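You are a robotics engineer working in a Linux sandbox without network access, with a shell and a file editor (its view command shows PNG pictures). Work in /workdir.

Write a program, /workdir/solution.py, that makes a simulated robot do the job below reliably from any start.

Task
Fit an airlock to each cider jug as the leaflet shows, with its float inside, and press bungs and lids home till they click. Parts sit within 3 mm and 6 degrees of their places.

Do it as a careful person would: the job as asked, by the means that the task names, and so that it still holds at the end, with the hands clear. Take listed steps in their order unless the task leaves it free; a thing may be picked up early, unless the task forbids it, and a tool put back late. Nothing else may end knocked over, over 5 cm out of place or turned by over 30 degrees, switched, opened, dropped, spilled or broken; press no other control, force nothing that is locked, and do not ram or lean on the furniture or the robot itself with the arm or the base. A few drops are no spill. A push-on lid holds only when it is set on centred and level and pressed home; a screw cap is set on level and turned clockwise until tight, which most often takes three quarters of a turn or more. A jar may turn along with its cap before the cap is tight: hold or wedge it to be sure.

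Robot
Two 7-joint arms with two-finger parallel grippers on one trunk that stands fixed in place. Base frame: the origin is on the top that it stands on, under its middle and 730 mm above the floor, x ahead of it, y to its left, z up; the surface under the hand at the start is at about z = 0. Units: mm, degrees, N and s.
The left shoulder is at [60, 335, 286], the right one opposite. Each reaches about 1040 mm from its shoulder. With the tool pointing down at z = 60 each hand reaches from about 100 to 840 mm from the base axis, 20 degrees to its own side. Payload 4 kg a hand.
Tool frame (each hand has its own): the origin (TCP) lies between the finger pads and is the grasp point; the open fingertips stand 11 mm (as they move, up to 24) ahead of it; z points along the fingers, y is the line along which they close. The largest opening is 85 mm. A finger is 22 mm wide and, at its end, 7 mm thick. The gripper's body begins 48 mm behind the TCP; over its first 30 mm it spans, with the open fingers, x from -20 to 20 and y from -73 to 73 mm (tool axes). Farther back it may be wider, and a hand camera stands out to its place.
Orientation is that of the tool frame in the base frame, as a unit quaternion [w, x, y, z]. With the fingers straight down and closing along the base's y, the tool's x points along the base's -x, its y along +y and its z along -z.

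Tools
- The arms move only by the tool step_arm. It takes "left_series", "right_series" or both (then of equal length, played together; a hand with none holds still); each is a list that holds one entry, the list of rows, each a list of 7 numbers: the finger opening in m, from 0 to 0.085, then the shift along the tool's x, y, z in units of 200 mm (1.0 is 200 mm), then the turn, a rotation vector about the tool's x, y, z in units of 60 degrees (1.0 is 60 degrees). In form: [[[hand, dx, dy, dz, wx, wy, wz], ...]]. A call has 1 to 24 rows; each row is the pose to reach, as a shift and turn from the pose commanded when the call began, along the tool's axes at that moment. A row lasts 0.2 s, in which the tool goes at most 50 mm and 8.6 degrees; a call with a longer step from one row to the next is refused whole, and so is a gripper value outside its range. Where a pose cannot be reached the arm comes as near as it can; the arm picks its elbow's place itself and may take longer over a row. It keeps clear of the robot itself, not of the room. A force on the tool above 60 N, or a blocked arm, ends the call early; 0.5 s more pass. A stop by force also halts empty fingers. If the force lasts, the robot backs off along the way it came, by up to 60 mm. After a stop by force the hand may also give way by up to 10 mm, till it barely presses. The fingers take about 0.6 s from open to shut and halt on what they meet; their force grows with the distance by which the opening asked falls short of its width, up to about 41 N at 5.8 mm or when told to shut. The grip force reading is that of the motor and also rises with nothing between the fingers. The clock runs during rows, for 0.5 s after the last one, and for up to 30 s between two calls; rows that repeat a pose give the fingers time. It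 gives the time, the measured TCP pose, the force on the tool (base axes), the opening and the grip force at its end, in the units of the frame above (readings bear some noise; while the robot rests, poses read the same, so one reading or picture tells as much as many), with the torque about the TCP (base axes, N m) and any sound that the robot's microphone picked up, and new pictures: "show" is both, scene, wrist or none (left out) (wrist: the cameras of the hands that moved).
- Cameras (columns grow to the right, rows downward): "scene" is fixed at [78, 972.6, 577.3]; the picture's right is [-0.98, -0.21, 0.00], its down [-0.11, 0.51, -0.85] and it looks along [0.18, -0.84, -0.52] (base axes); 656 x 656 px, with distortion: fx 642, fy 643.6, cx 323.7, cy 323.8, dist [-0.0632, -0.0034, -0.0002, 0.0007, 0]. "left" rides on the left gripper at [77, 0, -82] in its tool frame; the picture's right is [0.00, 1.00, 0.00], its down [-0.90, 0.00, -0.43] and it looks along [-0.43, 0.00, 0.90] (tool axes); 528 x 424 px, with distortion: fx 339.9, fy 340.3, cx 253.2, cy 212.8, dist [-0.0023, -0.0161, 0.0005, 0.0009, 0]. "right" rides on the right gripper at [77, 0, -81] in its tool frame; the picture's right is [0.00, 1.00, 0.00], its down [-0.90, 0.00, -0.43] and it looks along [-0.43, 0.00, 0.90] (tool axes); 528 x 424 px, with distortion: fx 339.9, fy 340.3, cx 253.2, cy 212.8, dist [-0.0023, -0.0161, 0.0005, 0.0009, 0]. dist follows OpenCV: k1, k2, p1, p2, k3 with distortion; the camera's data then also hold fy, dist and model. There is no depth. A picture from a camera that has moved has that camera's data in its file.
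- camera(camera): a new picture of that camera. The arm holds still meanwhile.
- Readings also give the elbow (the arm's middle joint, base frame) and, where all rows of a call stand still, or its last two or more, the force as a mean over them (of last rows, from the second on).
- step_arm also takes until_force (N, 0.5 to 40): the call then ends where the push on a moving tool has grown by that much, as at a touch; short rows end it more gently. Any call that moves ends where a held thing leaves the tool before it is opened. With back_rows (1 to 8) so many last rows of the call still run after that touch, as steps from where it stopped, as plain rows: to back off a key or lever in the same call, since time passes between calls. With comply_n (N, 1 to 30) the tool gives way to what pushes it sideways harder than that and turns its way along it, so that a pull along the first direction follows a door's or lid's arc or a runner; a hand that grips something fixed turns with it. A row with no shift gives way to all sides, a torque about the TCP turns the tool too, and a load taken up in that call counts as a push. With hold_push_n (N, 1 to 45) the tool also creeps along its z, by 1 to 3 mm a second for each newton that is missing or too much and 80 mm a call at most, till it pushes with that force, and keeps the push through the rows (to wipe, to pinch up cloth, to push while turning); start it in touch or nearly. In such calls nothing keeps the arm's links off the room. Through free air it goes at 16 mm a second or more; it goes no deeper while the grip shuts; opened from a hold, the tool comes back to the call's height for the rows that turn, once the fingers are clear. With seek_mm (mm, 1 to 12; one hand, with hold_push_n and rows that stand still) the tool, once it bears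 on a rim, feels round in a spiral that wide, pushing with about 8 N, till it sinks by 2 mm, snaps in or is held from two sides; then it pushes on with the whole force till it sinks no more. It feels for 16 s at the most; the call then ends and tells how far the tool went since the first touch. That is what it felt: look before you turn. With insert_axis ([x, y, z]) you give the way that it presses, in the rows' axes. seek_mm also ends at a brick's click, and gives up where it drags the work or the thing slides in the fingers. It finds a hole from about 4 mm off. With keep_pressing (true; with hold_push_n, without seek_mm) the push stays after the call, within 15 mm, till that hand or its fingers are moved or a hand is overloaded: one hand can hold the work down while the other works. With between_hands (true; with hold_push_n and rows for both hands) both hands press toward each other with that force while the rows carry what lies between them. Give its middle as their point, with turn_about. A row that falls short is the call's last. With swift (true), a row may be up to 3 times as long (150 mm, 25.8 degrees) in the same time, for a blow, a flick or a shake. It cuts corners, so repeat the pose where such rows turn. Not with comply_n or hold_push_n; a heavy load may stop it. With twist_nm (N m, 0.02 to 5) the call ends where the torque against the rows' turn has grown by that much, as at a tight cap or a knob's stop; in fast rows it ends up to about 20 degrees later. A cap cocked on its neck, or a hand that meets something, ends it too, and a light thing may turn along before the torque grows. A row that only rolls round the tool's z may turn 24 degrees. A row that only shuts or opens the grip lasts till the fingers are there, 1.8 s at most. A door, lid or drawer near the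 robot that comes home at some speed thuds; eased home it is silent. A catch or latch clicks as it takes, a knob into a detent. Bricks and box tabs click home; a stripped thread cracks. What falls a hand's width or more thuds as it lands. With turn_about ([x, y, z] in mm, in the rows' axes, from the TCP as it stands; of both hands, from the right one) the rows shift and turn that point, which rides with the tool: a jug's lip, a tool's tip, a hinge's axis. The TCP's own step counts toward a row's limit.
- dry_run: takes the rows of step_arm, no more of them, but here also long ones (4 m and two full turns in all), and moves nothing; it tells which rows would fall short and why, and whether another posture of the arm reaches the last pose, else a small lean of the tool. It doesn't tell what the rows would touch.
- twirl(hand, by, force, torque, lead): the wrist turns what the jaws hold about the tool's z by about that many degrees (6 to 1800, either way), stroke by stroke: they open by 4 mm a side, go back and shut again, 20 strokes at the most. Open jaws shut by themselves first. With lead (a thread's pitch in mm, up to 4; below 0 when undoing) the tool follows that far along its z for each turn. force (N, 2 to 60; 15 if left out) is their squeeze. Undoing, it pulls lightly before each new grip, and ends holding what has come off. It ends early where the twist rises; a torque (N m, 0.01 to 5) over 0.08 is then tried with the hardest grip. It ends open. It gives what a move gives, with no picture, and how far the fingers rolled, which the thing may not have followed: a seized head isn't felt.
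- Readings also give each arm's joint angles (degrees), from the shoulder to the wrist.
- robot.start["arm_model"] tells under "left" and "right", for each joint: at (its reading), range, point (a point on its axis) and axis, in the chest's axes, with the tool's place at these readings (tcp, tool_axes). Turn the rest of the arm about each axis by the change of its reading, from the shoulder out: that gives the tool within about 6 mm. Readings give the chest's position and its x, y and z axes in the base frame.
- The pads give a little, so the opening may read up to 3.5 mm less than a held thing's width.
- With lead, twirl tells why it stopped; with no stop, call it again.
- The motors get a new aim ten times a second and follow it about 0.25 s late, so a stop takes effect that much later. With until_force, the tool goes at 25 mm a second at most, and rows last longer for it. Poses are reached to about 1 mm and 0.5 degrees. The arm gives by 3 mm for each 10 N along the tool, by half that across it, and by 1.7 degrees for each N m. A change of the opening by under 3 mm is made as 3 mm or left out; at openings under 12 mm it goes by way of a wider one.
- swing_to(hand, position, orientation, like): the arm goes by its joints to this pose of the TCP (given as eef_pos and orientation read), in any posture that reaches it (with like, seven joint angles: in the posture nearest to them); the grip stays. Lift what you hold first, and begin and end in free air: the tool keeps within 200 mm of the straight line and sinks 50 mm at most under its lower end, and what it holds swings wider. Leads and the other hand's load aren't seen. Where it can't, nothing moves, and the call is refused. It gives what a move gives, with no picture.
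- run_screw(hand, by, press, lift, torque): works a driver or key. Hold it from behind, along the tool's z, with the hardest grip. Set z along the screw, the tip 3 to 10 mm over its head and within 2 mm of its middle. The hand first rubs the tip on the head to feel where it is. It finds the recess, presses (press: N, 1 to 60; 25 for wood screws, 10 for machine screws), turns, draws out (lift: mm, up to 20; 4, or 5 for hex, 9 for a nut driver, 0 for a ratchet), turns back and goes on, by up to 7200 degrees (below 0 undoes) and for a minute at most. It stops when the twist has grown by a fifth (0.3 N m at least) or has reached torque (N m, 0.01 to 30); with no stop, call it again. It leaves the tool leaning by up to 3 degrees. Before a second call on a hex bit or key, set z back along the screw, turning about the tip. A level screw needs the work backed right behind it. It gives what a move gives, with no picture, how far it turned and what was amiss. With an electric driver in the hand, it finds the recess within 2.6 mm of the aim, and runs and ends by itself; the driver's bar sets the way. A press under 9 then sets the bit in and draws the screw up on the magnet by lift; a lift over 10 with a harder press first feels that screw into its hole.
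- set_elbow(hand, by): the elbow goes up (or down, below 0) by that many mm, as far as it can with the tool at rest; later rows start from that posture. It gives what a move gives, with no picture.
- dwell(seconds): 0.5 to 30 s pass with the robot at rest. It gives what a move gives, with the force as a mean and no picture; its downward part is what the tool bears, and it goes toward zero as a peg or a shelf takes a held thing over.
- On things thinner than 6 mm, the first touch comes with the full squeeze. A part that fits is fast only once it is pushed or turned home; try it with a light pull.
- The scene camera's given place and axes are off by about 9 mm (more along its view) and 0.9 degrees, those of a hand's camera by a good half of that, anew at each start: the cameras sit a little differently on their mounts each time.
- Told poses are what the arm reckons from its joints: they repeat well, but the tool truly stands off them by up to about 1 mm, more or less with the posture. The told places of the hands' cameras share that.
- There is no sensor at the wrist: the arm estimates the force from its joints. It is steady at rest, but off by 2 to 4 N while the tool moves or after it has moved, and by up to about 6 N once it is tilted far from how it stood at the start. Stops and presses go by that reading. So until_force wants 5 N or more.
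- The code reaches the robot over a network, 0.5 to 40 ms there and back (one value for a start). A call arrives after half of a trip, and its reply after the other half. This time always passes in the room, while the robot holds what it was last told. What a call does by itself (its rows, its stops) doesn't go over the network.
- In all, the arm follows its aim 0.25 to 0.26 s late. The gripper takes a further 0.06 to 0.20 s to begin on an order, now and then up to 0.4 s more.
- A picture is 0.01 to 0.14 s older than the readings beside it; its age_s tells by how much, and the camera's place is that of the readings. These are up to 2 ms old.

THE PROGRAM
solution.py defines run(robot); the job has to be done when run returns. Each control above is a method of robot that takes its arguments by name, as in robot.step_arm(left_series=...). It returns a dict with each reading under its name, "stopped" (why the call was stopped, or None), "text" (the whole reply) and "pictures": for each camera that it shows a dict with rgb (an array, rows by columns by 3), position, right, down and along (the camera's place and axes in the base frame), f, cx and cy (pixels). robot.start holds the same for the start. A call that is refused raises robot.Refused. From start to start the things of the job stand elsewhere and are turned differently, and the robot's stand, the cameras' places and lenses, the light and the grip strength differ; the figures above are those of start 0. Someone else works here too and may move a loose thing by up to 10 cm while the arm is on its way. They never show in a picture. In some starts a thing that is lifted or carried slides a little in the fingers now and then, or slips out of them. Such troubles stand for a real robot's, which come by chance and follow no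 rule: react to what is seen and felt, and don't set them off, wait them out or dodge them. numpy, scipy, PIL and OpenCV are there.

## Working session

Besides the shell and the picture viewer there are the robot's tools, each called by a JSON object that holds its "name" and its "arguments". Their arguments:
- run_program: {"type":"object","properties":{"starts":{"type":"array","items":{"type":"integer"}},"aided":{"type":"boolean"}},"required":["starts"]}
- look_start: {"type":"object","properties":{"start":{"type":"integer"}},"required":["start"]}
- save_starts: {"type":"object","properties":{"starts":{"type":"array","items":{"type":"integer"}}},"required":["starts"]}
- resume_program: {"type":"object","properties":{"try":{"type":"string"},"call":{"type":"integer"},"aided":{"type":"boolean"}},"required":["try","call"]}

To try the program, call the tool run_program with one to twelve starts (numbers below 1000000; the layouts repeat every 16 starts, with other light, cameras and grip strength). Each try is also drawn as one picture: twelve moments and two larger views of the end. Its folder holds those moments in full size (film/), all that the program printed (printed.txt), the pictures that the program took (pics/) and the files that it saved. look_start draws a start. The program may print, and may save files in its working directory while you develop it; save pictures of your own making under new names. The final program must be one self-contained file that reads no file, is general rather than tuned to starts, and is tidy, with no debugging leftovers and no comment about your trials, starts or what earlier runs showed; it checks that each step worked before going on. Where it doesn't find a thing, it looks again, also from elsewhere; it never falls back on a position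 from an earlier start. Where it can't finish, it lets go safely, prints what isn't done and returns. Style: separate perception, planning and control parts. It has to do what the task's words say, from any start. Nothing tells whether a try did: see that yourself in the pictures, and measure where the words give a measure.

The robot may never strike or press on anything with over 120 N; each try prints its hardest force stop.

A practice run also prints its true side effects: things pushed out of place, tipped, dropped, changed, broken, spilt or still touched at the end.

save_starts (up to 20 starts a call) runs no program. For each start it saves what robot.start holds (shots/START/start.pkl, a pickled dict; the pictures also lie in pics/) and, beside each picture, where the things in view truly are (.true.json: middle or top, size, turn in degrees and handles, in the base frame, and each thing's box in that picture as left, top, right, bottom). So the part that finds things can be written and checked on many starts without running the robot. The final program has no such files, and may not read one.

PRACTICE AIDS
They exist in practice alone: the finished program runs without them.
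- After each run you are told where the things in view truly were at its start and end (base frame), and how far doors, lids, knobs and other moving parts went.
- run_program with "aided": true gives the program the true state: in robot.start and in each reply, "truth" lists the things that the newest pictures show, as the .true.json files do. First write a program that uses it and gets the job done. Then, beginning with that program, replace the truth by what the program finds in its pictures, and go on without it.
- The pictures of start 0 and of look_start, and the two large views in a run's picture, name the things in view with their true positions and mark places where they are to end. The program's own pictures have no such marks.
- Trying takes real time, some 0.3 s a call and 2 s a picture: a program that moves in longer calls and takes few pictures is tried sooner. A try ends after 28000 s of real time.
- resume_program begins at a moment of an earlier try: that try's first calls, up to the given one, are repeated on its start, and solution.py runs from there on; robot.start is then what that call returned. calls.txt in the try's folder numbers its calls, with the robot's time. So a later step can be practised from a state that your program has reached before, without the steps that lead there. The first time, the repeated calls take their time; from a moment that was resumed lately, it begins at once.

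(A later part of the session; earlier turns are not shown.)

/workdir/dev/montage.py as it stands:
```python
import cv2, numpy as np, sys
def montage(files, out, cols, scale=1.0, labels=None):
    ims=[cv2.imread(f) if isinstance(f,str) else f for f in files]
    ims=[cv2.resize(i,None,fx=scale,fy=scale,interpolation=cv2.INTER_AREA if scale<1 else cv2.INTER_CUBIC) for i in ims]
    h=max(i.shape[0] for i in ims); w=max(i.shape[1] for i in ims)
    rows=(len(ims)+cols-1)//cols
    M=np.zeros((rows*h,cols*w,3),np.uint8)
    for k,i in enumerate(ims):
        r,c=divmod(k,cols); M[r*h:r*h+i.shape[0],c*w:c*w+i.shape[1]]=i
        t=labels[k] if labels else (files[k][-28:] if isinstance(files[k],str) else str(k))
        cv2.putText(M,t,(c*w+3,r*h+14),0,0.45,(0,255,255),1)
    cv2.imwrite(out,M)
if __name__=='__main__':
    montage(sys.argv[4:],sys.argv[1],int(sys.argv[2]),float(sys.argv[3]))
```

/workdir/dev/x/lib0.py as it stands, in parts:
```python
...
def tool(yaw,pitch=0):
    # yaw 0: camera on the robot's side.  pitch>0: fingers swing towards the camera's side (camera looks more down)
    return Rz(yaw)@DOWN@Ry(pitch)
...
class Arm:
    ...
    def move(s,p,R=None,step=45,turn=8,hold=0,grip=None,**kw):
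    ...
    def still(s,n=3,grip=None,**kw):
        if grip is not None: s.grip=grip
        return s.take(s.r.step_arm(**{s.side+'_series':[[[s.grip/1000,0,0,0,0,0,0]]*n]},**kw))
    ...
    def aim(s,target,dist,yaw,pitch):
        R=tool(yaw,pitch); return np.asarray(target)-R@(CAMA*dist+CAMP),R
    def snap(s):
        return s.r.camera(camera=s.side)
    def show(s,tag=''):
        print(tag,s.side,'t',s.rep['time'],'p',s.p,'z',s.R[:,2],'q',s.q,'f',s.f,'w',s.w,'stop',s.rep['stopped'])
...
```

{"name": "run_program", "arguments": {"starts": [3], "aided": true}}

```text
start 3: the program ran to its end; ended at 32 s after 31 calls; force stops 0; side effects: none; picture: runs/003_start3/film.png
truly, at the start (base frame, mm): cider carrier middle [289.0, 239.0, 76.0], turned -95.0 degrees; airlock body middle [386.0, 624.0, 45.0], turned -5.0 degrees; airlock float middle [260.0, 580.0, 27.0], turned -90.0 degrees; airlock body middle [340.0, 525.0, 58.0], turned -90.0 degrees; airlock float middle [260.0, 525.0, 27.0], turned -90.0 degrees; airlock body middle [509.0, 558.0, 16.0], turned -89.0 degrees; airlock float middle [445.0, 458.0, 10.0], turned 90.0 degrees; bored bung middle [247.0, 14.0, 23.0], turned -86.0 degrees; airlock lid middle [321.0, -22.0, 15.0], turned -110.0 degrees; bored bung middle [254.0, -62.0, 23.0], turned -175.0 degrees; airlock lid middle [387.0, -7.0, 15.0], turned 104.0 degrees; bored bung middle [249.0, -149.0, 17.0], turned 131.0 degrees; airlock lid middle [321.0, -112.0, 15.0], turned -106.0 degrees; bung board middle [310.0, -37.0, 5.0], turned -86.0 degrees; airlock board middle [320.0, 525.0, 23.0], turned -90.0 degrees; airlock leaflet middle [593.0, 221.0, 133.0], turned -92.0 degrees
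truly, at the end (base frame, mm): cider carrier middle [289.0, 239.0, 76.0], turned -95.0 degrees; airlock body middle [386.0, 624.0, 45.0], turned -5.0 degrees; airlock float middle [260.0, 580.0, 27.0], turned -90.0 degrees; airlock body middle [340.0, 525.0, 58.0], turned -90.0 degrees; airlock float middle [260.0, 525.0, 27.0], turned -90.0 degrees; airlock body middle [509.0, 558.0, 16.0], turned -89.0 degrees; airlock float middle [445.0, 458.0, 10.0], turned 90.0 degrees; bored bung middle [247.0, 14.0, 23.0], turned -86.0 degrees; airlock lid middle [321.0, -22.0, 15.0], turned -110.0 degrees; bored bung middle [254.0, -62.0, 23.0], turned -175.0 degrees; airlock lid middle [387.0, -7.0, 15.0], turned 104.0 degrees; bored bung middle [249.0, -149.0, 17.0], turned 131.0 degrees; airlock lid middle [321.0, -112.0, 15.0], turned -106.0 degrees; airlock leaflet middle [593.0, 221.0, 133.0], turned -92.0 degrees; bung board middle [310.0, -37.0, 5.0], turned -86.0 degrees; airlock board middle [320.0, 525.0, 23.0], turned -90.0 degrees
0, 58.0], 'size': [33.0, 33.0, 90.0], 'yaw': -90.0, 'tilt': 0, 'foot_top_z': [13.0, 103.0]}, {'name': 'airlock float', 'centre': [260.0, 525.0, 27.0], 'size': [21.0, 21.0, 36.0], 'yaw': -90.0, 'tilt': 0, 'foot_top_z': [9.0, 45.0]}, {'name': 'airlock body', 'centre': [509.0, 558.0, 16.0], 'size': [33.0, 33.0, 90.0], 'yaw': -89.0, 'tilt': 91, 'foot_top_z': [-7.0, 40.0]}, {'name': 'airlock float', 'centre': [445.0, 458.0, 10.0], 'size': [21.0, 21.0, 36.0], 'yaw': 90.0, 'tilt': 90, 'foot_top_z': [-3.0, 23.0]}, {'name': 'bored bung', 'centre': [247.0, 14.0, 23.0], 'size': [39.0, 39.0, 27.0], 'yaw': -86.0, 'tilt': 0, 'foot_top_z': [9.0, 36.0]}, {'name': 'airlock lid', 'centre': [321.0, -22.0, 15.0], 'size': [38.0, 38.0, 12.0], 'yaw': -110.0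, 'tilt': 0, 'foot_top_z': [9.0, 21.0]}, {'name': 'bored bung', 'centre': [254.0, -62.0, 23.0], 'size': [39.0, 39.0, 27.0], 'yaw': -175.0, 'tilt': 0, 'foot_top_z': [9.0, 36.0]}, {'name': 'airlock lid', 'centre': [387.0, -7.0, 15.0], 'size': [38.0, 38.0, 12.0], 'yaw': 104.0, 'tilt': 0, 'foot_top_z': [9.0, 21.0]}, {'name': 'bored bung', 'centre': [249.0, -149.0, 17.0], 'size': [39.0, 39.0, 27.0], 'yaw': 131.0, 'tilt': 63, 'foot_top_z': [-11.0, 44.0]}, {'name': 'airlock lid', 'centre': [321.0, -112.0, 15.0], 'size': [38.0, 38.0, 12.0], 'yaw': -106.0, 'tilt': 0, 'foot_top_z': [9.0, 21.0]}, {'name': 'bung board', 'centre': [310.0, -37.0, 5.0], 'size': [170.0, 210.0, 9.0], 'yaw': -86.0, 'tilt': 0, 'foot_top_z': [0.0, 9.0]}, {'name': 'airlock board', 'centre': [320.0, 525.0, 23.0], 'size': [170.0, 210.0, 45.0], 'yaw': -90.0, 'tilt': 0, 'foot_top_z': [0.0, 45.0]}, {'name': 'airlock leaflet', 'centre': [593.0, 221.0, 133.0], 'size': [420.0, 193.0, 265.0], 'yaw': -92.0, 'tilt': 0, 'foot_top_z': [0.0, 265.0]}], 'pictures': {}}
 left t 16.3 p [413.5 539.8 266.1] z [-0.34  0.   -0.94] q [ -15.4   29.4   15.1   78.9    2.5   90.  -150.5] f [0.2 0.1 2.4] w 85.1 stop None
 left t 18.2 p [371.8 525.9 143.2] z [-0.37 -0.   -0.93] q [ -15.6   33.8   14.    97.7    2.5   68.7 -152.7] f [ 0.4 -0.7  1.9] w 85.1 stop None
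 left t 20.9 p [304.8 560.1 169.8] z [ 0.26 -0.   -0.97] q [ -45.     9.5   11.   128.1  -24.2   36.5 -105.4] f [-1.8  0.6  1.1] w 85.1 stop None
 left t 24.4 p [473.7 523.5 138.6] z [-0.08  0.03 -1.  ] q [ -20.5   32.7    3.6   95.2    1.9   55.8 -138.1] f [0.3 0.6 0.3] w 85.1 stop None
 left t 31.7 p [468.1 319.4 311.1] z [ 0.26 -0.01 -0.97] q [  72.1   28.1  103.3  105.5  -37.4   70.9 -140.9] f [-1.6  1.4  1. ] w 85.1 stop None
```

```bash
cd /workdir; ls runs/003_start3 runs/003_start3/pics | head -70; cut -c1-420 runs/003_start3/printed.txt | head -50; cat runs/003_start3/calls.txt | cut -c1-200 | head; python3 dev/montage.py dev/m0.png 3 1 runs/003_start3/pics/*_{right,left}.png
```

```text
runs/003_start3:
calls.txt
film
film.png
pics
printed.txt
solution.py

runs/003_start3/pics:
000_left.json
000_left.png
000_right.json
000_right.png
000_scene.json
000_scene.png
002_right.json
002_right.png
005_right.json
005_right.png
008_right.json
008_right.png
012_right.json
012_right.png
015_right.json
015_right.png
017_right.json
017_right.png
022_left.json
022_left.png
024_left.json
024_left.png
027_left.json
027_left.png
031_left.json
031_left.png
036_left.json
036_left.png
dict_keys(['stopped', 'text', 'time', 'left_eef_pos', 'left_orientation', 'left_ft_force', 'left_torque', 'left_gripper_width', 'left_finger_force', 'left_joint angles', 'left_elbow', 'right_eef_pos', 'right_orientation', 'right_ft_force', 'right_torque', 'right_gripper_width', 'right_finger_force', 'right_joint angles', 'right_elbow', 'chest position', 'chest axes', 'truth', 'pictures', 'arm_model'])
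[{'name': 'cider carrier', 'centre': [289.0, 239.0, 76.0], 'size': [324.0, 104.0, 152.0], 'yaw': -95.0, 'tilt': 0, 'foot_top_z': [0.0, 152.0]}, {'name': 'airlock body', 'centre': [386.0, 624.0, 45.0], 'size': [33.0, 33.0, 90.0], 'yaw': -5.0, 'tilt': 0, 'foot_top_z': [0.0, 90.0]}, {'name': 'airlock float', 'centre': [260.0, 580.0, 27.0], 'size': [21.0, 21.0, 36.0], 'yaw': -90.0, 'tilt': 0, 'foot_top_z': [9.0, 45.0]}, 
['Refused', 'start']
 right t 1.4 p [487.3 121.2 288.7] z [ 0.26 -0.   -0.97] q [ 55.1  37.7   6.1  58.    8.1  75.3 127.8] f [-0.5 -2.   0.4] w 85.1 stop None
dict_keys(['stopped', 'text', 'taken', 'truth', 'pictures'])
taken
 right t 4.0 p [319.4 144.1 197.2] z [-0.33 -0.06 -0.94] q [ 51.   47.6  -5.9  57.9  -9.6  89.  136.3] f [-0.4 -1.2  1.4] w 85.1 stop None
 right t 5.6 p [274.5 136.4 222.4] z [ 0.25  0.05 -0.97] q [ 76.1  26.7   4.6  89.7  13.1  57.  111.2] f [ 0.1 -2.8 -1.2] w 85.1 stop None
 right t 9.5 p [285.6 -90.2 214.8] z [-0.34 -0.   -0.94] q [ 43.2  20.7   9.9 103.2 -14.8  74.3 153. ] f [-1.2 -1.6 -0.2] w 85.1 stop None
 right t 10.9 p [ 265.3 -151.9   86.9] z [-0.18  0.03 -0.98] q [ 41.3  23.4  10.8 130.  -18.6  36.2 154.8] f [-0.1 -0.4 -1.3] w 85.1 stop None
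 right t 12.6 p [248.2 -82.5 106.9] z [ 0.34 -0.06 -0.94] q [106.4  23.9  44.  135.6   8.7  21.9  96.7] f [-0.5 -2.8 -0.4] w 85.1 stop None
{'stopped': None, 'text': 'right hand would fall short: row 3 (row 3: joint 1, 7 at its end (1 is at the shoulder); short by 1.0 mm and 56.0 degrees; another posture of the arm reaches the last pose)', 'right hand would fall short': 'row 3 (row 3: joint 1, 7 at its end (1 is at the shoulder); short by 1.0 mm and 56.0 degrees; another posture of the arm reaches the last pose)', 'truth': [{'name': 'cider carrier', 'cen
 left t 16.3 p [413.5 539.8 266.1] z [-0.34  0.   -0.94] q [ -15.4   29.4   15.1   78.9    2.5   90.  -150.5] f [0.2 0.1 2.4] w 85.1 stop None
 left t 18.2 p [371.8 525.9 143.2] z [-0.37 -0.   -0.93] q [ -15.6   33.8   14.    97.7    2.5   68.7 -152.7] f [ 0.4 -0.7  1.9] w 85.1 stop None
 left t 20.9 p [304.8 560.1 169.8] z [ 0.26 -0.   -0.97] q [ -45.     9.5   11.   128.1  -24.2   36.5 -105.4] f [-1.8  0.6  1.1] w 85.1 stop None
 left t 24.4 p [473.7 523.5 138.6] z [-0.08  0.03 -1.  ] q [ -20.5   32.7    3.6   95.2    1.9   55.8 -138.1] f [0.3 0.6 0.3] w 85.1 stop None
 left t 31.7 p [468.1 319.4 311.1] z [ 0.26 -0.01 -0.97] q [  72.1   28.1  103.3  105.5  -37.4   70.9 -140.9] f [-1.6  1.4  1. ] w 85.1 stop None
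1 1.4 s step_arm
2 1.4 s camera
3 3.1 s step_arm
4 4.0 s step_arm
5 4.1 s camera
6 5.6 s step_arm
7 5.7 s camera
8 6.6 s step_arm
9 8.5 s step_arm
10 9.5 s step_arm
```

View /workdir/dev/m0.png

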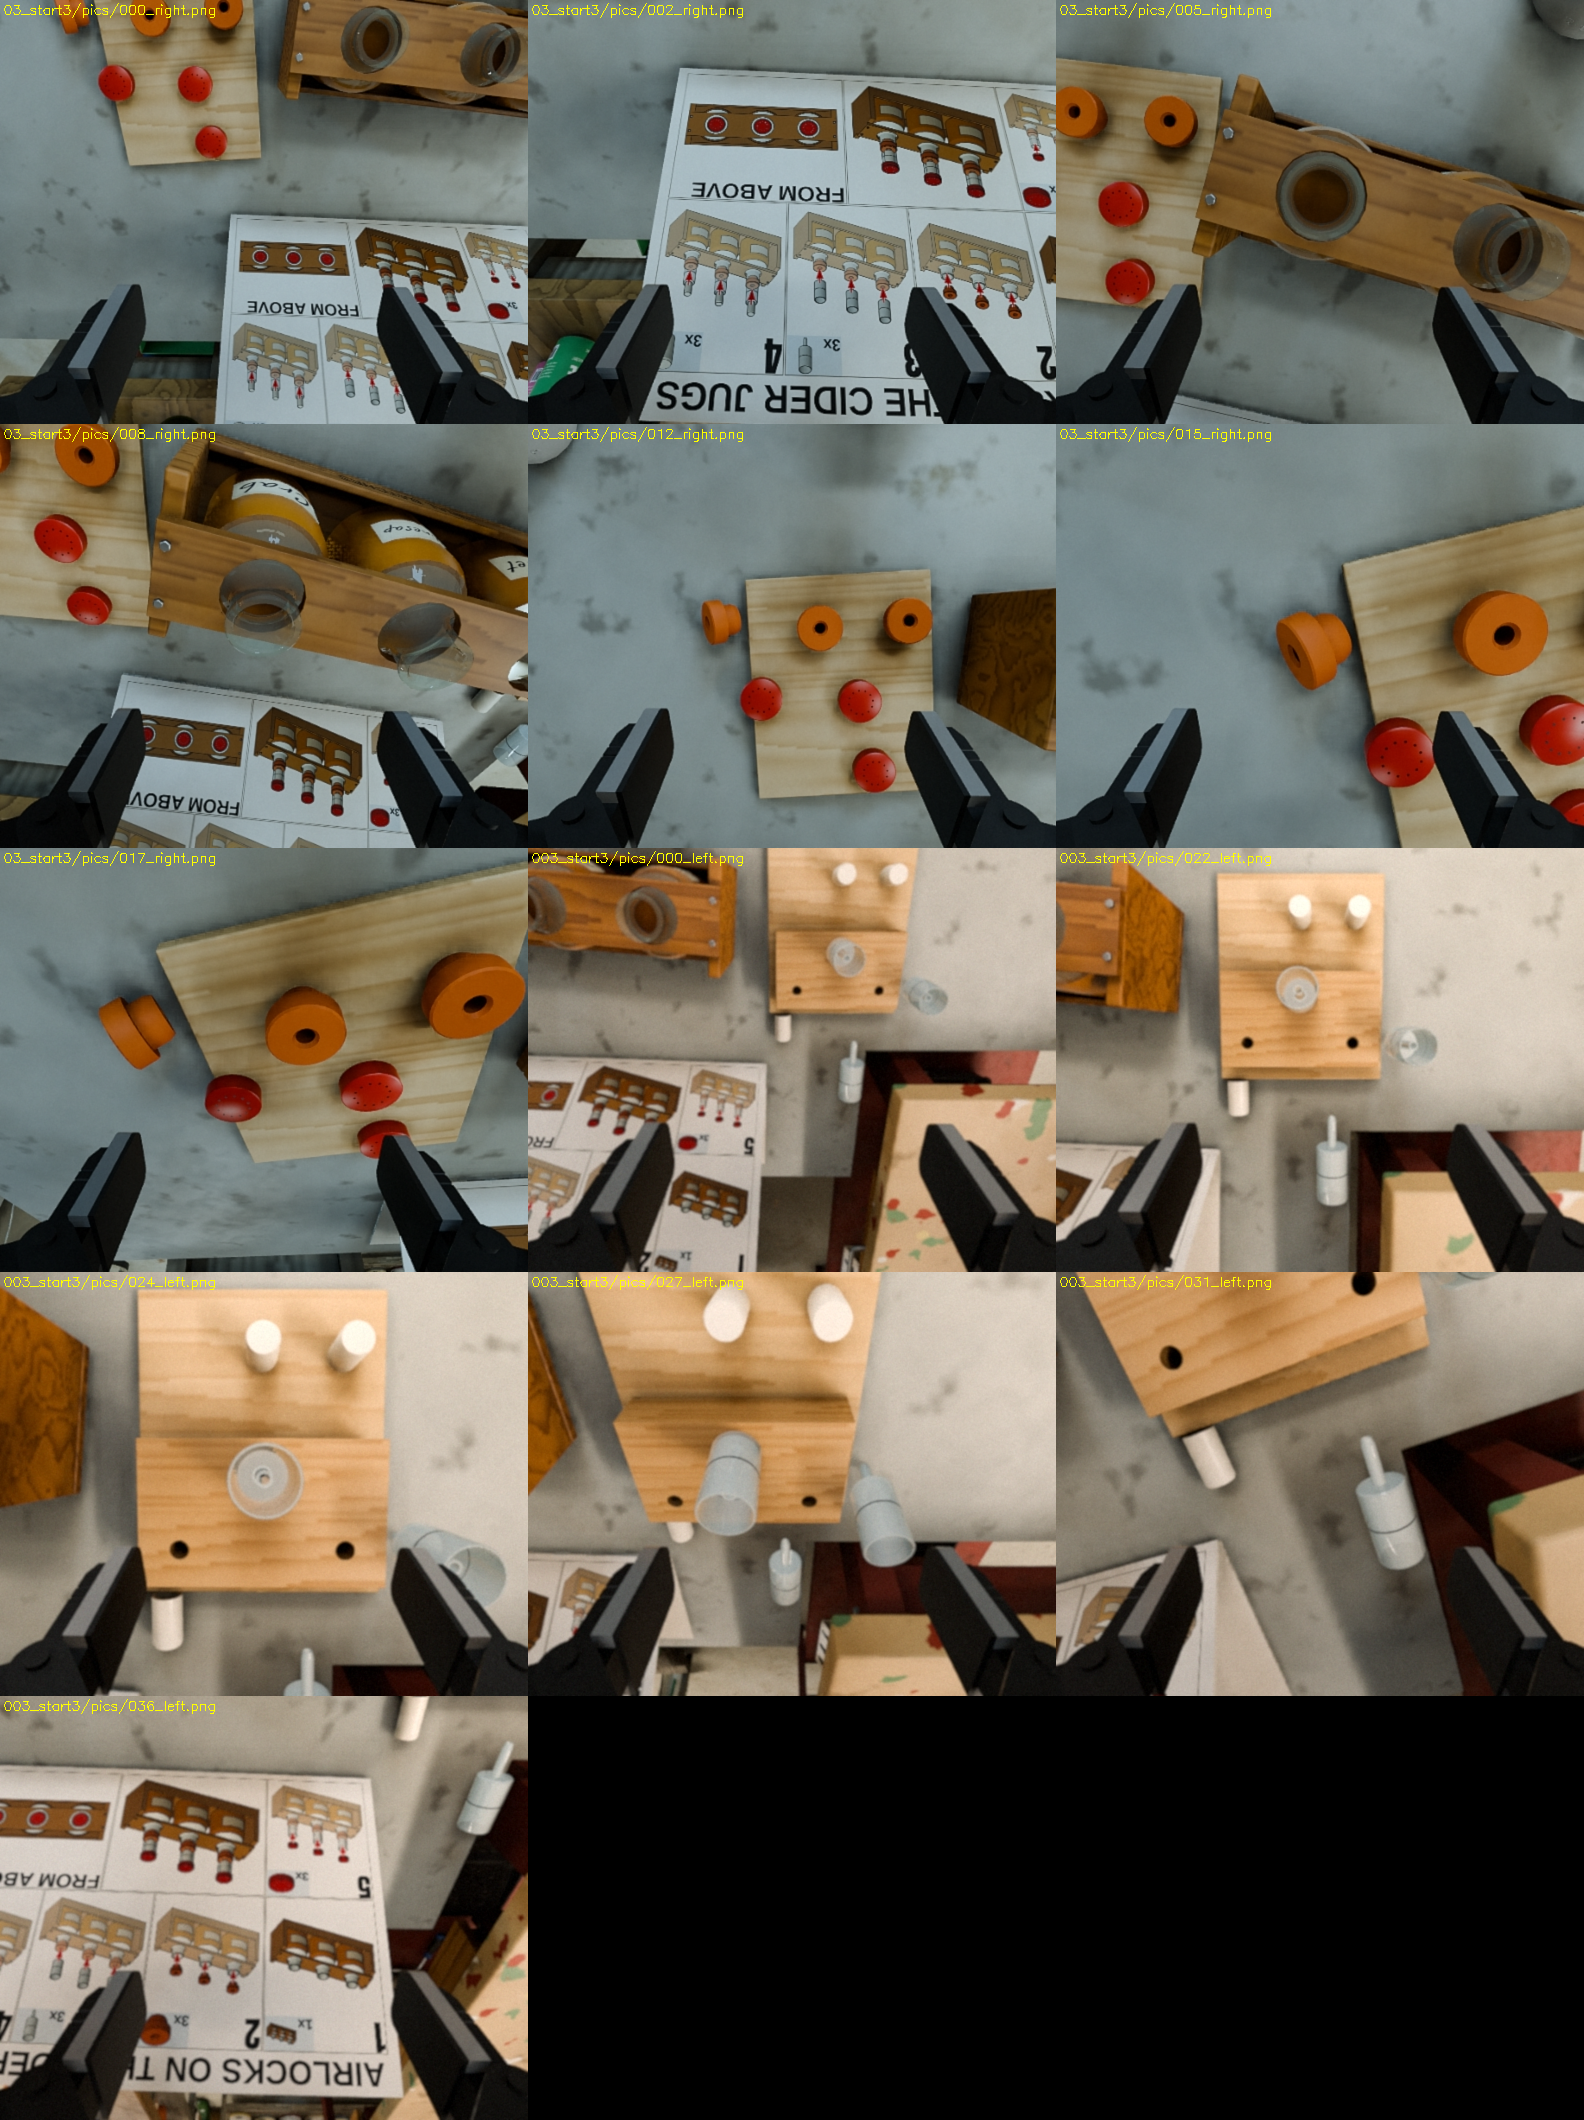

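```bash
cd /workdir; python3 - <<'E'
import cv2,sys
sys.path.insert(0,'dev')
from montage import montage
P='runs/003_start3/pics/'
a=cv2.imread(P+'002_right.png')[200:400,120:400][::-1,::-1]
b=cv2.imread(P+'024_left.png')[140:340,180:460]
c=cv2.imread(P+'031_left.png')[120:320,110:390]
d=cv2.imread(P+'027_left.png')[130:330,130:410]
e=cv2.imread(P+'005_right.png')[110:310,240:520]
f=cv2.imread(P+'017_right.png')[100:300,80:360]
montage([a,b,c,d,e,f],'dev/m0.png',2,2.6)
E
```

```text
(no output)
```

View /workdir/dev/m0.png

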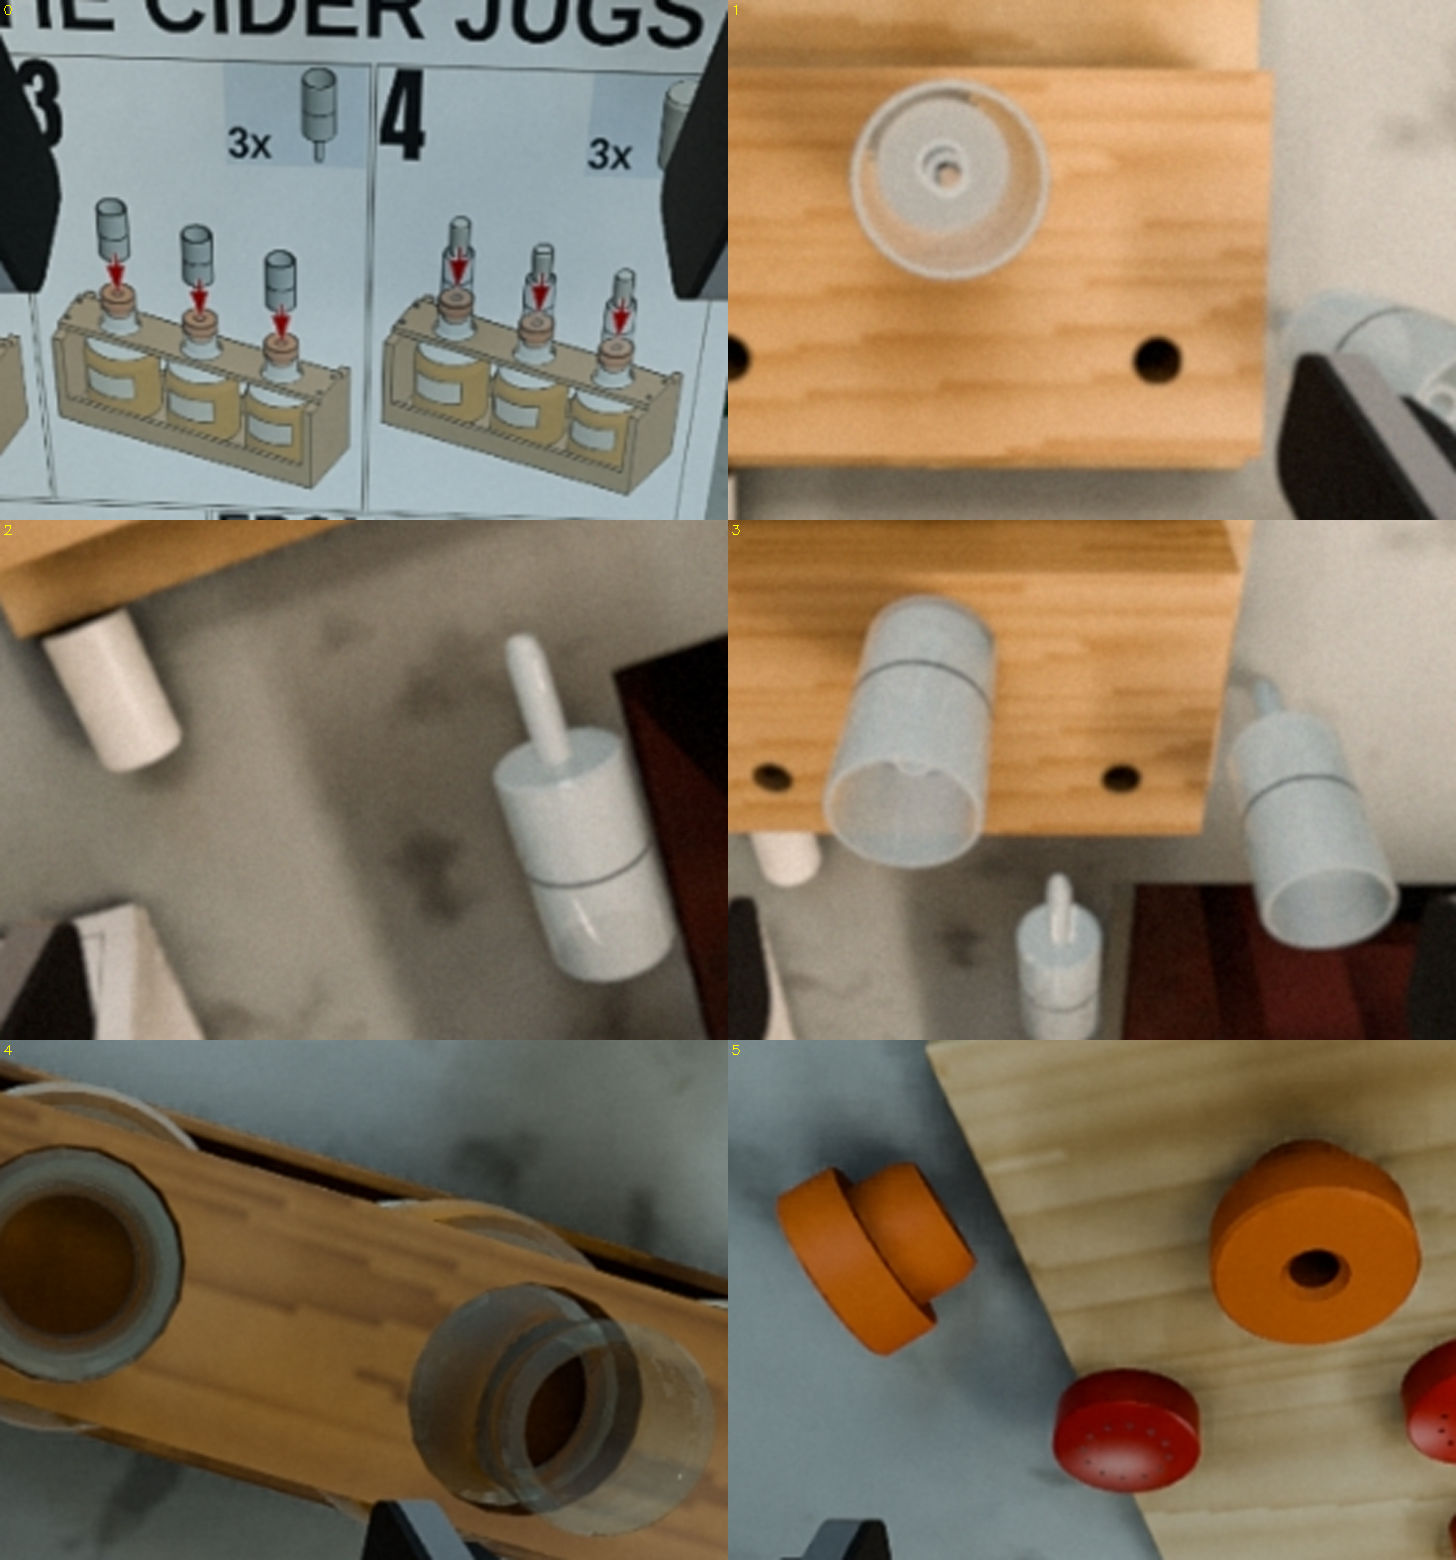

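```bash
cd /workdir; cat > dev/x/e2.py <<'E'
LOG=[]
def shot(A,tag):
    rep=A.snap(); pic=rep['pictures'][A.side]
    LOG.append(dict(tag=tag,side=A.side,p=A.p.copy(),R=A.R.copy(),q=A.q.copy(),w=A.w,pic=pic,truth=rep.get('truth')))
    A.show(tag)
def go(A,tgt,dist,yaw,pitch,tag):
    p,Rm=A.aim(tgt,dist,yaw,pitch)
    A.move(p,Rm,hold=1); shot(A,tag)
def run(robot):
    L=Arm(robot,'left'); R=Arm(robot,'right')
    R.move([350,-300,350],tool(-40))
    for yaw,pitch in [(-40,20),(-80,20),(-120,20),(-170,20),(-170,-5),(-120,-5),(-80,-5),(-40,-5)]:
        go(R,[290,-70,15],330,yaw,pitch,'rb')
    for g in (85,60,39,21,0):
        R.still(5,grip=g); shot(R,'rg')
    R.still(5,grip=85)
    go(R,[289,150,150],260,-20,20,'rc')
    go(R,[289,200,120],300,-20,0,'rc')
    go(R,[289,150,120],300,-70,10,'rc')
    go(R,[289,130,120],300,-120,0,'rc')
    R.move([350,-400,350],tool(-90))
    L.move([350,520,350],tool(-20))
    for yaw,pitch in [(-20,20),(-80,20),(-120,20),(-170,20),(-170,-5),(-120,-5),(-80,-5),(-20,-5)]:
        go(L,[360,540,30],380,yaw,pitch,'lb')
    for g in (85,60,33,21,0):
        L.still(5,grip=g); shot(L,'lg')
    L.still(5,grip=85)
    go(L,[520,620,60],400,-20,0,'lb')
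    go(L,[500,560,60],420,-90,10,'lb')
    go(L,[330,330,100],350,-90,0,'lc')
    go(L,[310,280,100],380,-150,0,'lc')
    go(L,[310,280,100],380,-200,0,'lc')
    go(L,[300,240,100],330,-200,20,'lc')
    pickle.dump(LOG,open('log.pkl','wb'))
E
cat dev/x/lib0.py dev/x/e2.py > solution.py
```

```text
(no output)
```

{"name": "run_program", "arguments": {"starts": [3]}}

```text
start 3: the program ran to its end; ended at 85 s after 77 calls; force stops 0; side effects: none; picture: runs/004_start3/film.png
truly, at the start (base frame, mm): cider carrier middle [289.0, 239.0, 76.0], turned -95.0 degrees; airlock body middle [386.0, 624.0, 45.0], turned -5.0 degrees; airlock float middle [260.0, 580.0, 27.0], turned -90.0 degrees; airlock body middle [340.0, 525.0, 58.0], turned -90.0 degrees; airlock float middle [260.0, 525.0, 27.0], turned -90.0 degrees; airlock body middle [509.0, 558.0, 16.0], turned -89.0 degrees; airlock float middle [445.0, 458.0, 10.0], turned 90.0 degrees; bored bung middle [247.0, 14.0, 23.0], turned -86.0 degrees; airlock lid middle [321.0, -22.0, 15.0], turned -110.0 degrees; bored bung middle [254.0, -62.0, 23.0], turned -175.0 degrees; airlock lid middle [387.0, -7.0, 15.0], turned 104.0 degrees; bored bung middle [249.0, -149.0, 17.0], turned 131.0 degrees; airlock lid middle [321.0, -112.0, 15.0], turned -106.0 degrees; bung board middle [310.0, -37.0, 5.0], turned -86.0 degrees; airlock board middle [320.0, 525.0, 23.0], turned -90.0 degrees; airlock leaflet middle [593.0, 221.0, 133.0], turned -92.0 degrees
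truly, at the end (base frame, mm): cider carrier middle [289.0, 239.0, 76.0], turned -95.0 degrees; airlock float middle [260.0, 580.0, 27.0], turned -90.0 degrees; airlock body middle [340.0, 525.0, 58.0], turned -90.0 degrees; airlock float middle [260.0, 525.0, 27.0], turned -90.0 degrees; airlock body middle [509.0, 558.0, 16.0], turned -89.0 degrees; airlock float middle [445.0, 458.0, 10.0], turned 90.0 degrees; bored bung middle [247.0, 14.0, 23.0], turned -86.0 degrees; airlock lid middle [321.0, -22.0, 15.0], turned -110.0 degrees; bored bung middle [254.0, -62.0, 23.0], turned -175.0 degrees; airlock lid middle [387.0, -7.0, 15.0], turned 104.0 degrees; bored bung middle [249.0, -149.0, 17.0], turned 131.0 degrees; airlock lid middle [321.0, -112.0, 15.0], turned -106.0 degrees; airlock leaflet middle [593.0, 221.0, 133.0], turned -92.0 degrees; airlock board middle [320.0, 525.0, 23.0], turned -90.0 degrees; bung board middle [310.0, -37.0, 5.0], turned -86.0 degrees
t t 47.3 p [360.9 532.  304.4] z [-0.06  0.34 -0.94] q [-11.3   5.1   6.3 105.4  21.1  68.  -90.2] f [ 0.4 -0.6  1.1] w 85.1 stop None
lb left t 49.3 p [356.3 533.  305.6] z [ 0.17  0.3  -0.94] q [-14.7  -3.9   9.4 114.1  15.2  54.5 -42.9] f [ 0.9  1.8 -0.4] w 85.1 stop None
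lb left t 51.5 p [351.8 538.6 305.1] z [ 0.34  0.05 -0.94] q [  8.7  -7.8  49.  115.4  -5.7  52.6  34. ] f [-1.2  2.6  0.5] w 85.1 stop None
lb left t 53.1 p [466.9 558.5 281.2] z [-0.09 -0.01 -1.  ] q [  0.1  31.1  48.3  78.4 -19.7  84.4  37.2] f [0.3 1.8 0.9] w 85.1 stop None
lb left t 55.3 p [414.  634.7 282.5] z [-0.04 -0.08 -1.  ] q [ -8.   34.8  60.9  78.5 -29.7  88.8   7.3] f [ 1.1 -1.  -0.5] w 85.1 stop None
lb left t 57.0 p [341.  647.3 282.5] z [ 0.02 -0.09 -1.  ] q [ -7.   32.4  73.4  89.  -33.1  87.  -17.6] f [0.1 0.8 0.5] w 85.1 stop None
lb left t 59.4 p [258.1 576.8 283.4] z [ 0.08 -0.03 -1.  ] q [ 16.5  31.5 108.2 110.7 -34.3  84.  -59.8] f [-1.4  1.3 -0.1] w 85.1 stop None
lg left t 61.0 p [258.3 577.2 283.4] z [ 0.08 -0.03 -1.  ] q [ 16.4  31.4 108.1 110.6 -34.3  84.  -59.7] f [-1.4  1.8  0.1] w 85.1 stop None
lg left t 62.8 p [258.3 577.3 283.4] z [ 0.08 -0.03 -1.  ] q [ 16.4  31.4 108.1 110.6 -34.3  84.  -59.7] f [-1.3  1.8  0.2] w 60.3 stop None
lg left t 64.8 p [258.3 577.2 283.4] z [ 0.08 -0.03 -1.  ] q [ 16.4  31.4 108.1 110.6 -34.3  84.  -59.7] f [-1.3  1.8  0.1] w 33.3 stop None
lg left t 66.6 p [258.3 577.3 283.4] z [ 0.08 -0.03 -1.  ] q [ 16.4  31.4 108.1 110.6 -34.3  84.  -59.7] f [-1.3  1.7  0.1] w 21.1 stop None
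lg left t 68.6 p [258.3 577.3 283.4] z [ 0.08 -0.03 -1.  ] q [ 16.4  31.4 108.1 110.6 -34.3  84.  -59.7] f [-1.4  1.8  0.1] w 0.0 stop None
lb left t 72.7 p [430.4 652.9 338.2] z [-0.01  0.   -1.  ] q [ -2.3  45.   89.3  70.1 -46.3 103.4 -82.6] f [-0.1 -0.9 -0.7] w 84.7 stop None
lb left t 75.3 p [500.2 610.2 371.1] z [ 0.    0.17 -0.99] q [  8.1  39.   78.6  64.3 -33.9  94.7 -32.2] f [ 0.   3.3 -1.6] w 84.7 stop None
lc left t 77.5 p [329.4 403.7 333.9] z [ 0.01  0.   -1.  ] q [ 70.7  26.6 120.8 107.1 -22.9  87.1 -35.9] f [0.2 1.2 0.7] w 84.7 stop None
lc left t 79.9 p [385.8 323.4 361.2] z [-0.  0. -1.] q [ 80.5  16.2 101.3  96.2 -15.7  87.2  -8.2] f [0.5 1.3 2.1] w 84.7 stop None
lc left t 82.1 p [390.8 250.5 360.6] z [-0. -0. -1.] q [84.2  9.  83.2 94.3 -9.1 84.7 20.1] f [-0.9  1.5 -0.1] w 84.7 stop None
lc left t 84.5 p [287.3 244.6 325.8] z [ 0.32 -0.11 -0.94] q [ 76.7 -31.2  26.  124.5  25.5  68.3 -38.6] f [-0.8  2.8 -0.4] w 84.7 stop None
```

```bash
cd /workdir; ls runs/004_start3; head -22 runs/004_start3/printed.txt; python3 - <<'E'
import cv2,sys,pickle
sys.path.insert(0,'dev')
from montage import montage
L=pickle.load(open('runs/004_start3/log.pkl','rb'))
idx=[0,3,10,12,13,14,15,16,19,27,29,30,31,32,33,34]
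montage([L[i]['pic']['rgb'][...,::-1].copy() for i in idx],'dev/m0.png',4,0.8,[f"{i} {L[i]['tag']}" for i in idx])
E
```

```text
calls.txt
film
film.png
log.pkl
pics
printed.txt
solution.py
rb right t 5.6 p [299.  -79.1 240.9] z [-0.26  0.22 -0.94] q [ 39.8  13.5  12.6 107.9 -23.   68.4 123.2] f [-0.4 -2.6 -0.7] w 85.1 stop None
rb right t 7.6 p [292.  -82.5 240. ] z [-0.06  0.34 -0.94] q [ 43.1   3.6  14.6 120.4 -25.5  52.6  86.5] f [-1.2 -0.8  0. ] w 85.1 stop None
rb right t 9.6 p [283.9 -80.9 240. ] z [ 0.18  0.3  -0.94] q [ 47.1  -4.3   4.5 128.2  -9.4  36.9  24. ] f [-0.6 -1.8  0. ] w 85.1 stop None
rb right t 12.1 p [277.5 -72.  240.6] z [ 0.33  0.05 -0.94] q [ 42.3   1.5 -22.4 122.3  23.1  47.2 -69.2] f [-1.3 -1.4 -0.2] w 85.1 stop None
rb right t 13.8 p [372.9 -56.1 224.3] z [-0.09 -0.02 -1.  ] q [ 27.5  23.3 -16.7  94.4   4.1  67.4 -35.1] f [ 0.8 -0.2 -0.1] w 85.1 stop None
rb right t 15.9 p [329.8   2.2 224.4] z [-0.04 -0.08 -1.  ] q [ 31.5  27.4 -29.7  90.9  14.2  70.7  -4. ] f [-0.2 -1.1 -0.2] w 85.1 stop None
rb right t 17.7 p [276.2  11.7 224.1] z [ 0.02 -0.09 -1.  ] q [ 32.5  25.5 -39.7  96.6  20.2  68.9  21.6] f [ 0.6 -0.6  0.9] w 85.1 stop None
rb right t 19.7 p [226.3 -16.  224.8] z [ 0.07 -0.05 -1.  ] q [ 26.3  20.1 -51.9 107.3  22.6  64.1  52.6] f [-0.6 -2.3 -0.4] w 85.1 stop None
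rg right t 21.3 p [226.2 -15.9 224.7] z [ 0.07 -0.05 -1.  ] q [ 26.3  20.1 -51.9 107.2  22.6  64.1  52.5] f [-0.5 -2.2 -0.4] w 85.1 stop None
rg right t 23.1 p [226.3 -15.9 224.7] z [ 0.07 -0.05 -1.  ] q [ 26.3  20.1 -51.9 107.2  22.6  64.1  52.5] f [-0.6 -2.2 -0.4] w 60.3 stop None
rg right t 24.9 p [226.3 -15.9 224.6] z [ 0.07 -0.05 -1.  ] q [ 26.3  20.1 -51.9 107.2  22.6  64.1  52.5] f [-0.6 -2.3 -0.4] w 39.2 stop None
rg right t 26.7 p [226.3 -15.9 224.6] z [ 0.07 -0.05 -1.  ] q [ 26.3  20.1 -51.9 107.2  22.6  64.1  52.5] f [-0.6 -2.2 -0.5] w 21.1 stop None
rg right t 28.5 p [226.3 -15.9 224.6] z [ 0.07 -0.05 -1.  ] q [ 26.3  20.2 -51.9 107.3  22.6  64.1  52.5] f [-0.6 -2.3 -0.4] w 0.0 stop None
rc right t 32.6 p [307.1 143.2 305.1] z [-0.33  0.12 -0.94] q [ 27.6  46.4 -58.7  58.8  17.9  90.4  85.1] f [-1.9 -0.7  0.6] w 84.7 stop None
rc right t 34.1 p [239.6 218.3 309. ] z [-0.  0. -1.] q [ 54.2  45.2 -47.8  49.6  31.8  95.3  71. ] f [-0.8 -0.3 -0.6] w 84.7 stop None
rc right t 36.3 p [283.2 166.9 315.3] z [-0.05  0.16 -0.98] q [ 38.2  33.8 -44.4  68.4  18.   77.7  31.6] f [-2.4 -0.8 -1.1] w 84.7 stop None
rc right t 38.5 p [315.  175.4 309. ] z [-0. -0. -1.] q [ 51.4  39.6 -27.7  52.8  17.2  91.2 -12.8] f [ 0.7 -0.6 -1.2] w 84.7 stop None
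lb left t 44.9 p [368.6 537.1 305.1] z [-0.32  0.12 -0.94] q [ -12.1   19.4   14.9   87.1    9.8   87.9 -134.6] f [ 1.  -1.3  0.9] w 85.1 stop None
lb left t 47.3 p [360.9 532.  304.4] z [-0.06  0.34 -0.94] q [-11.3   5.1   6.3 105.4  21.1  68.  -90.2] f [ 0.4 -0.6  1.1] w 85.1 stop None
lb left t 49.3 p [356.3 533.  305.6] z [ 0.17  0.3  -0.94] q [-14.7  -3.9   9.4 114.1  15.2  54.5 -42.9] f [ 0.9  1.8 -0.4] w 85.1 stop None
lb left t 51.5 p [351.8 538.6 305.1] z [ 0.34  0.05 -0.94] q [  8.7  -7.8  49.  115.4  -5.7  52.6  34. ] f [-1.2  2.6  0.5] w 85.1 stop None
lb left t 53.1 p [466.9 558.5 281.2] z [-0.09 -0.01 -1.  ] q [  0.1  31.1  48.3  78.4 -19.7  84.4  37.2] f [0.3 1.8 0.9] w 85.1 stop None
```

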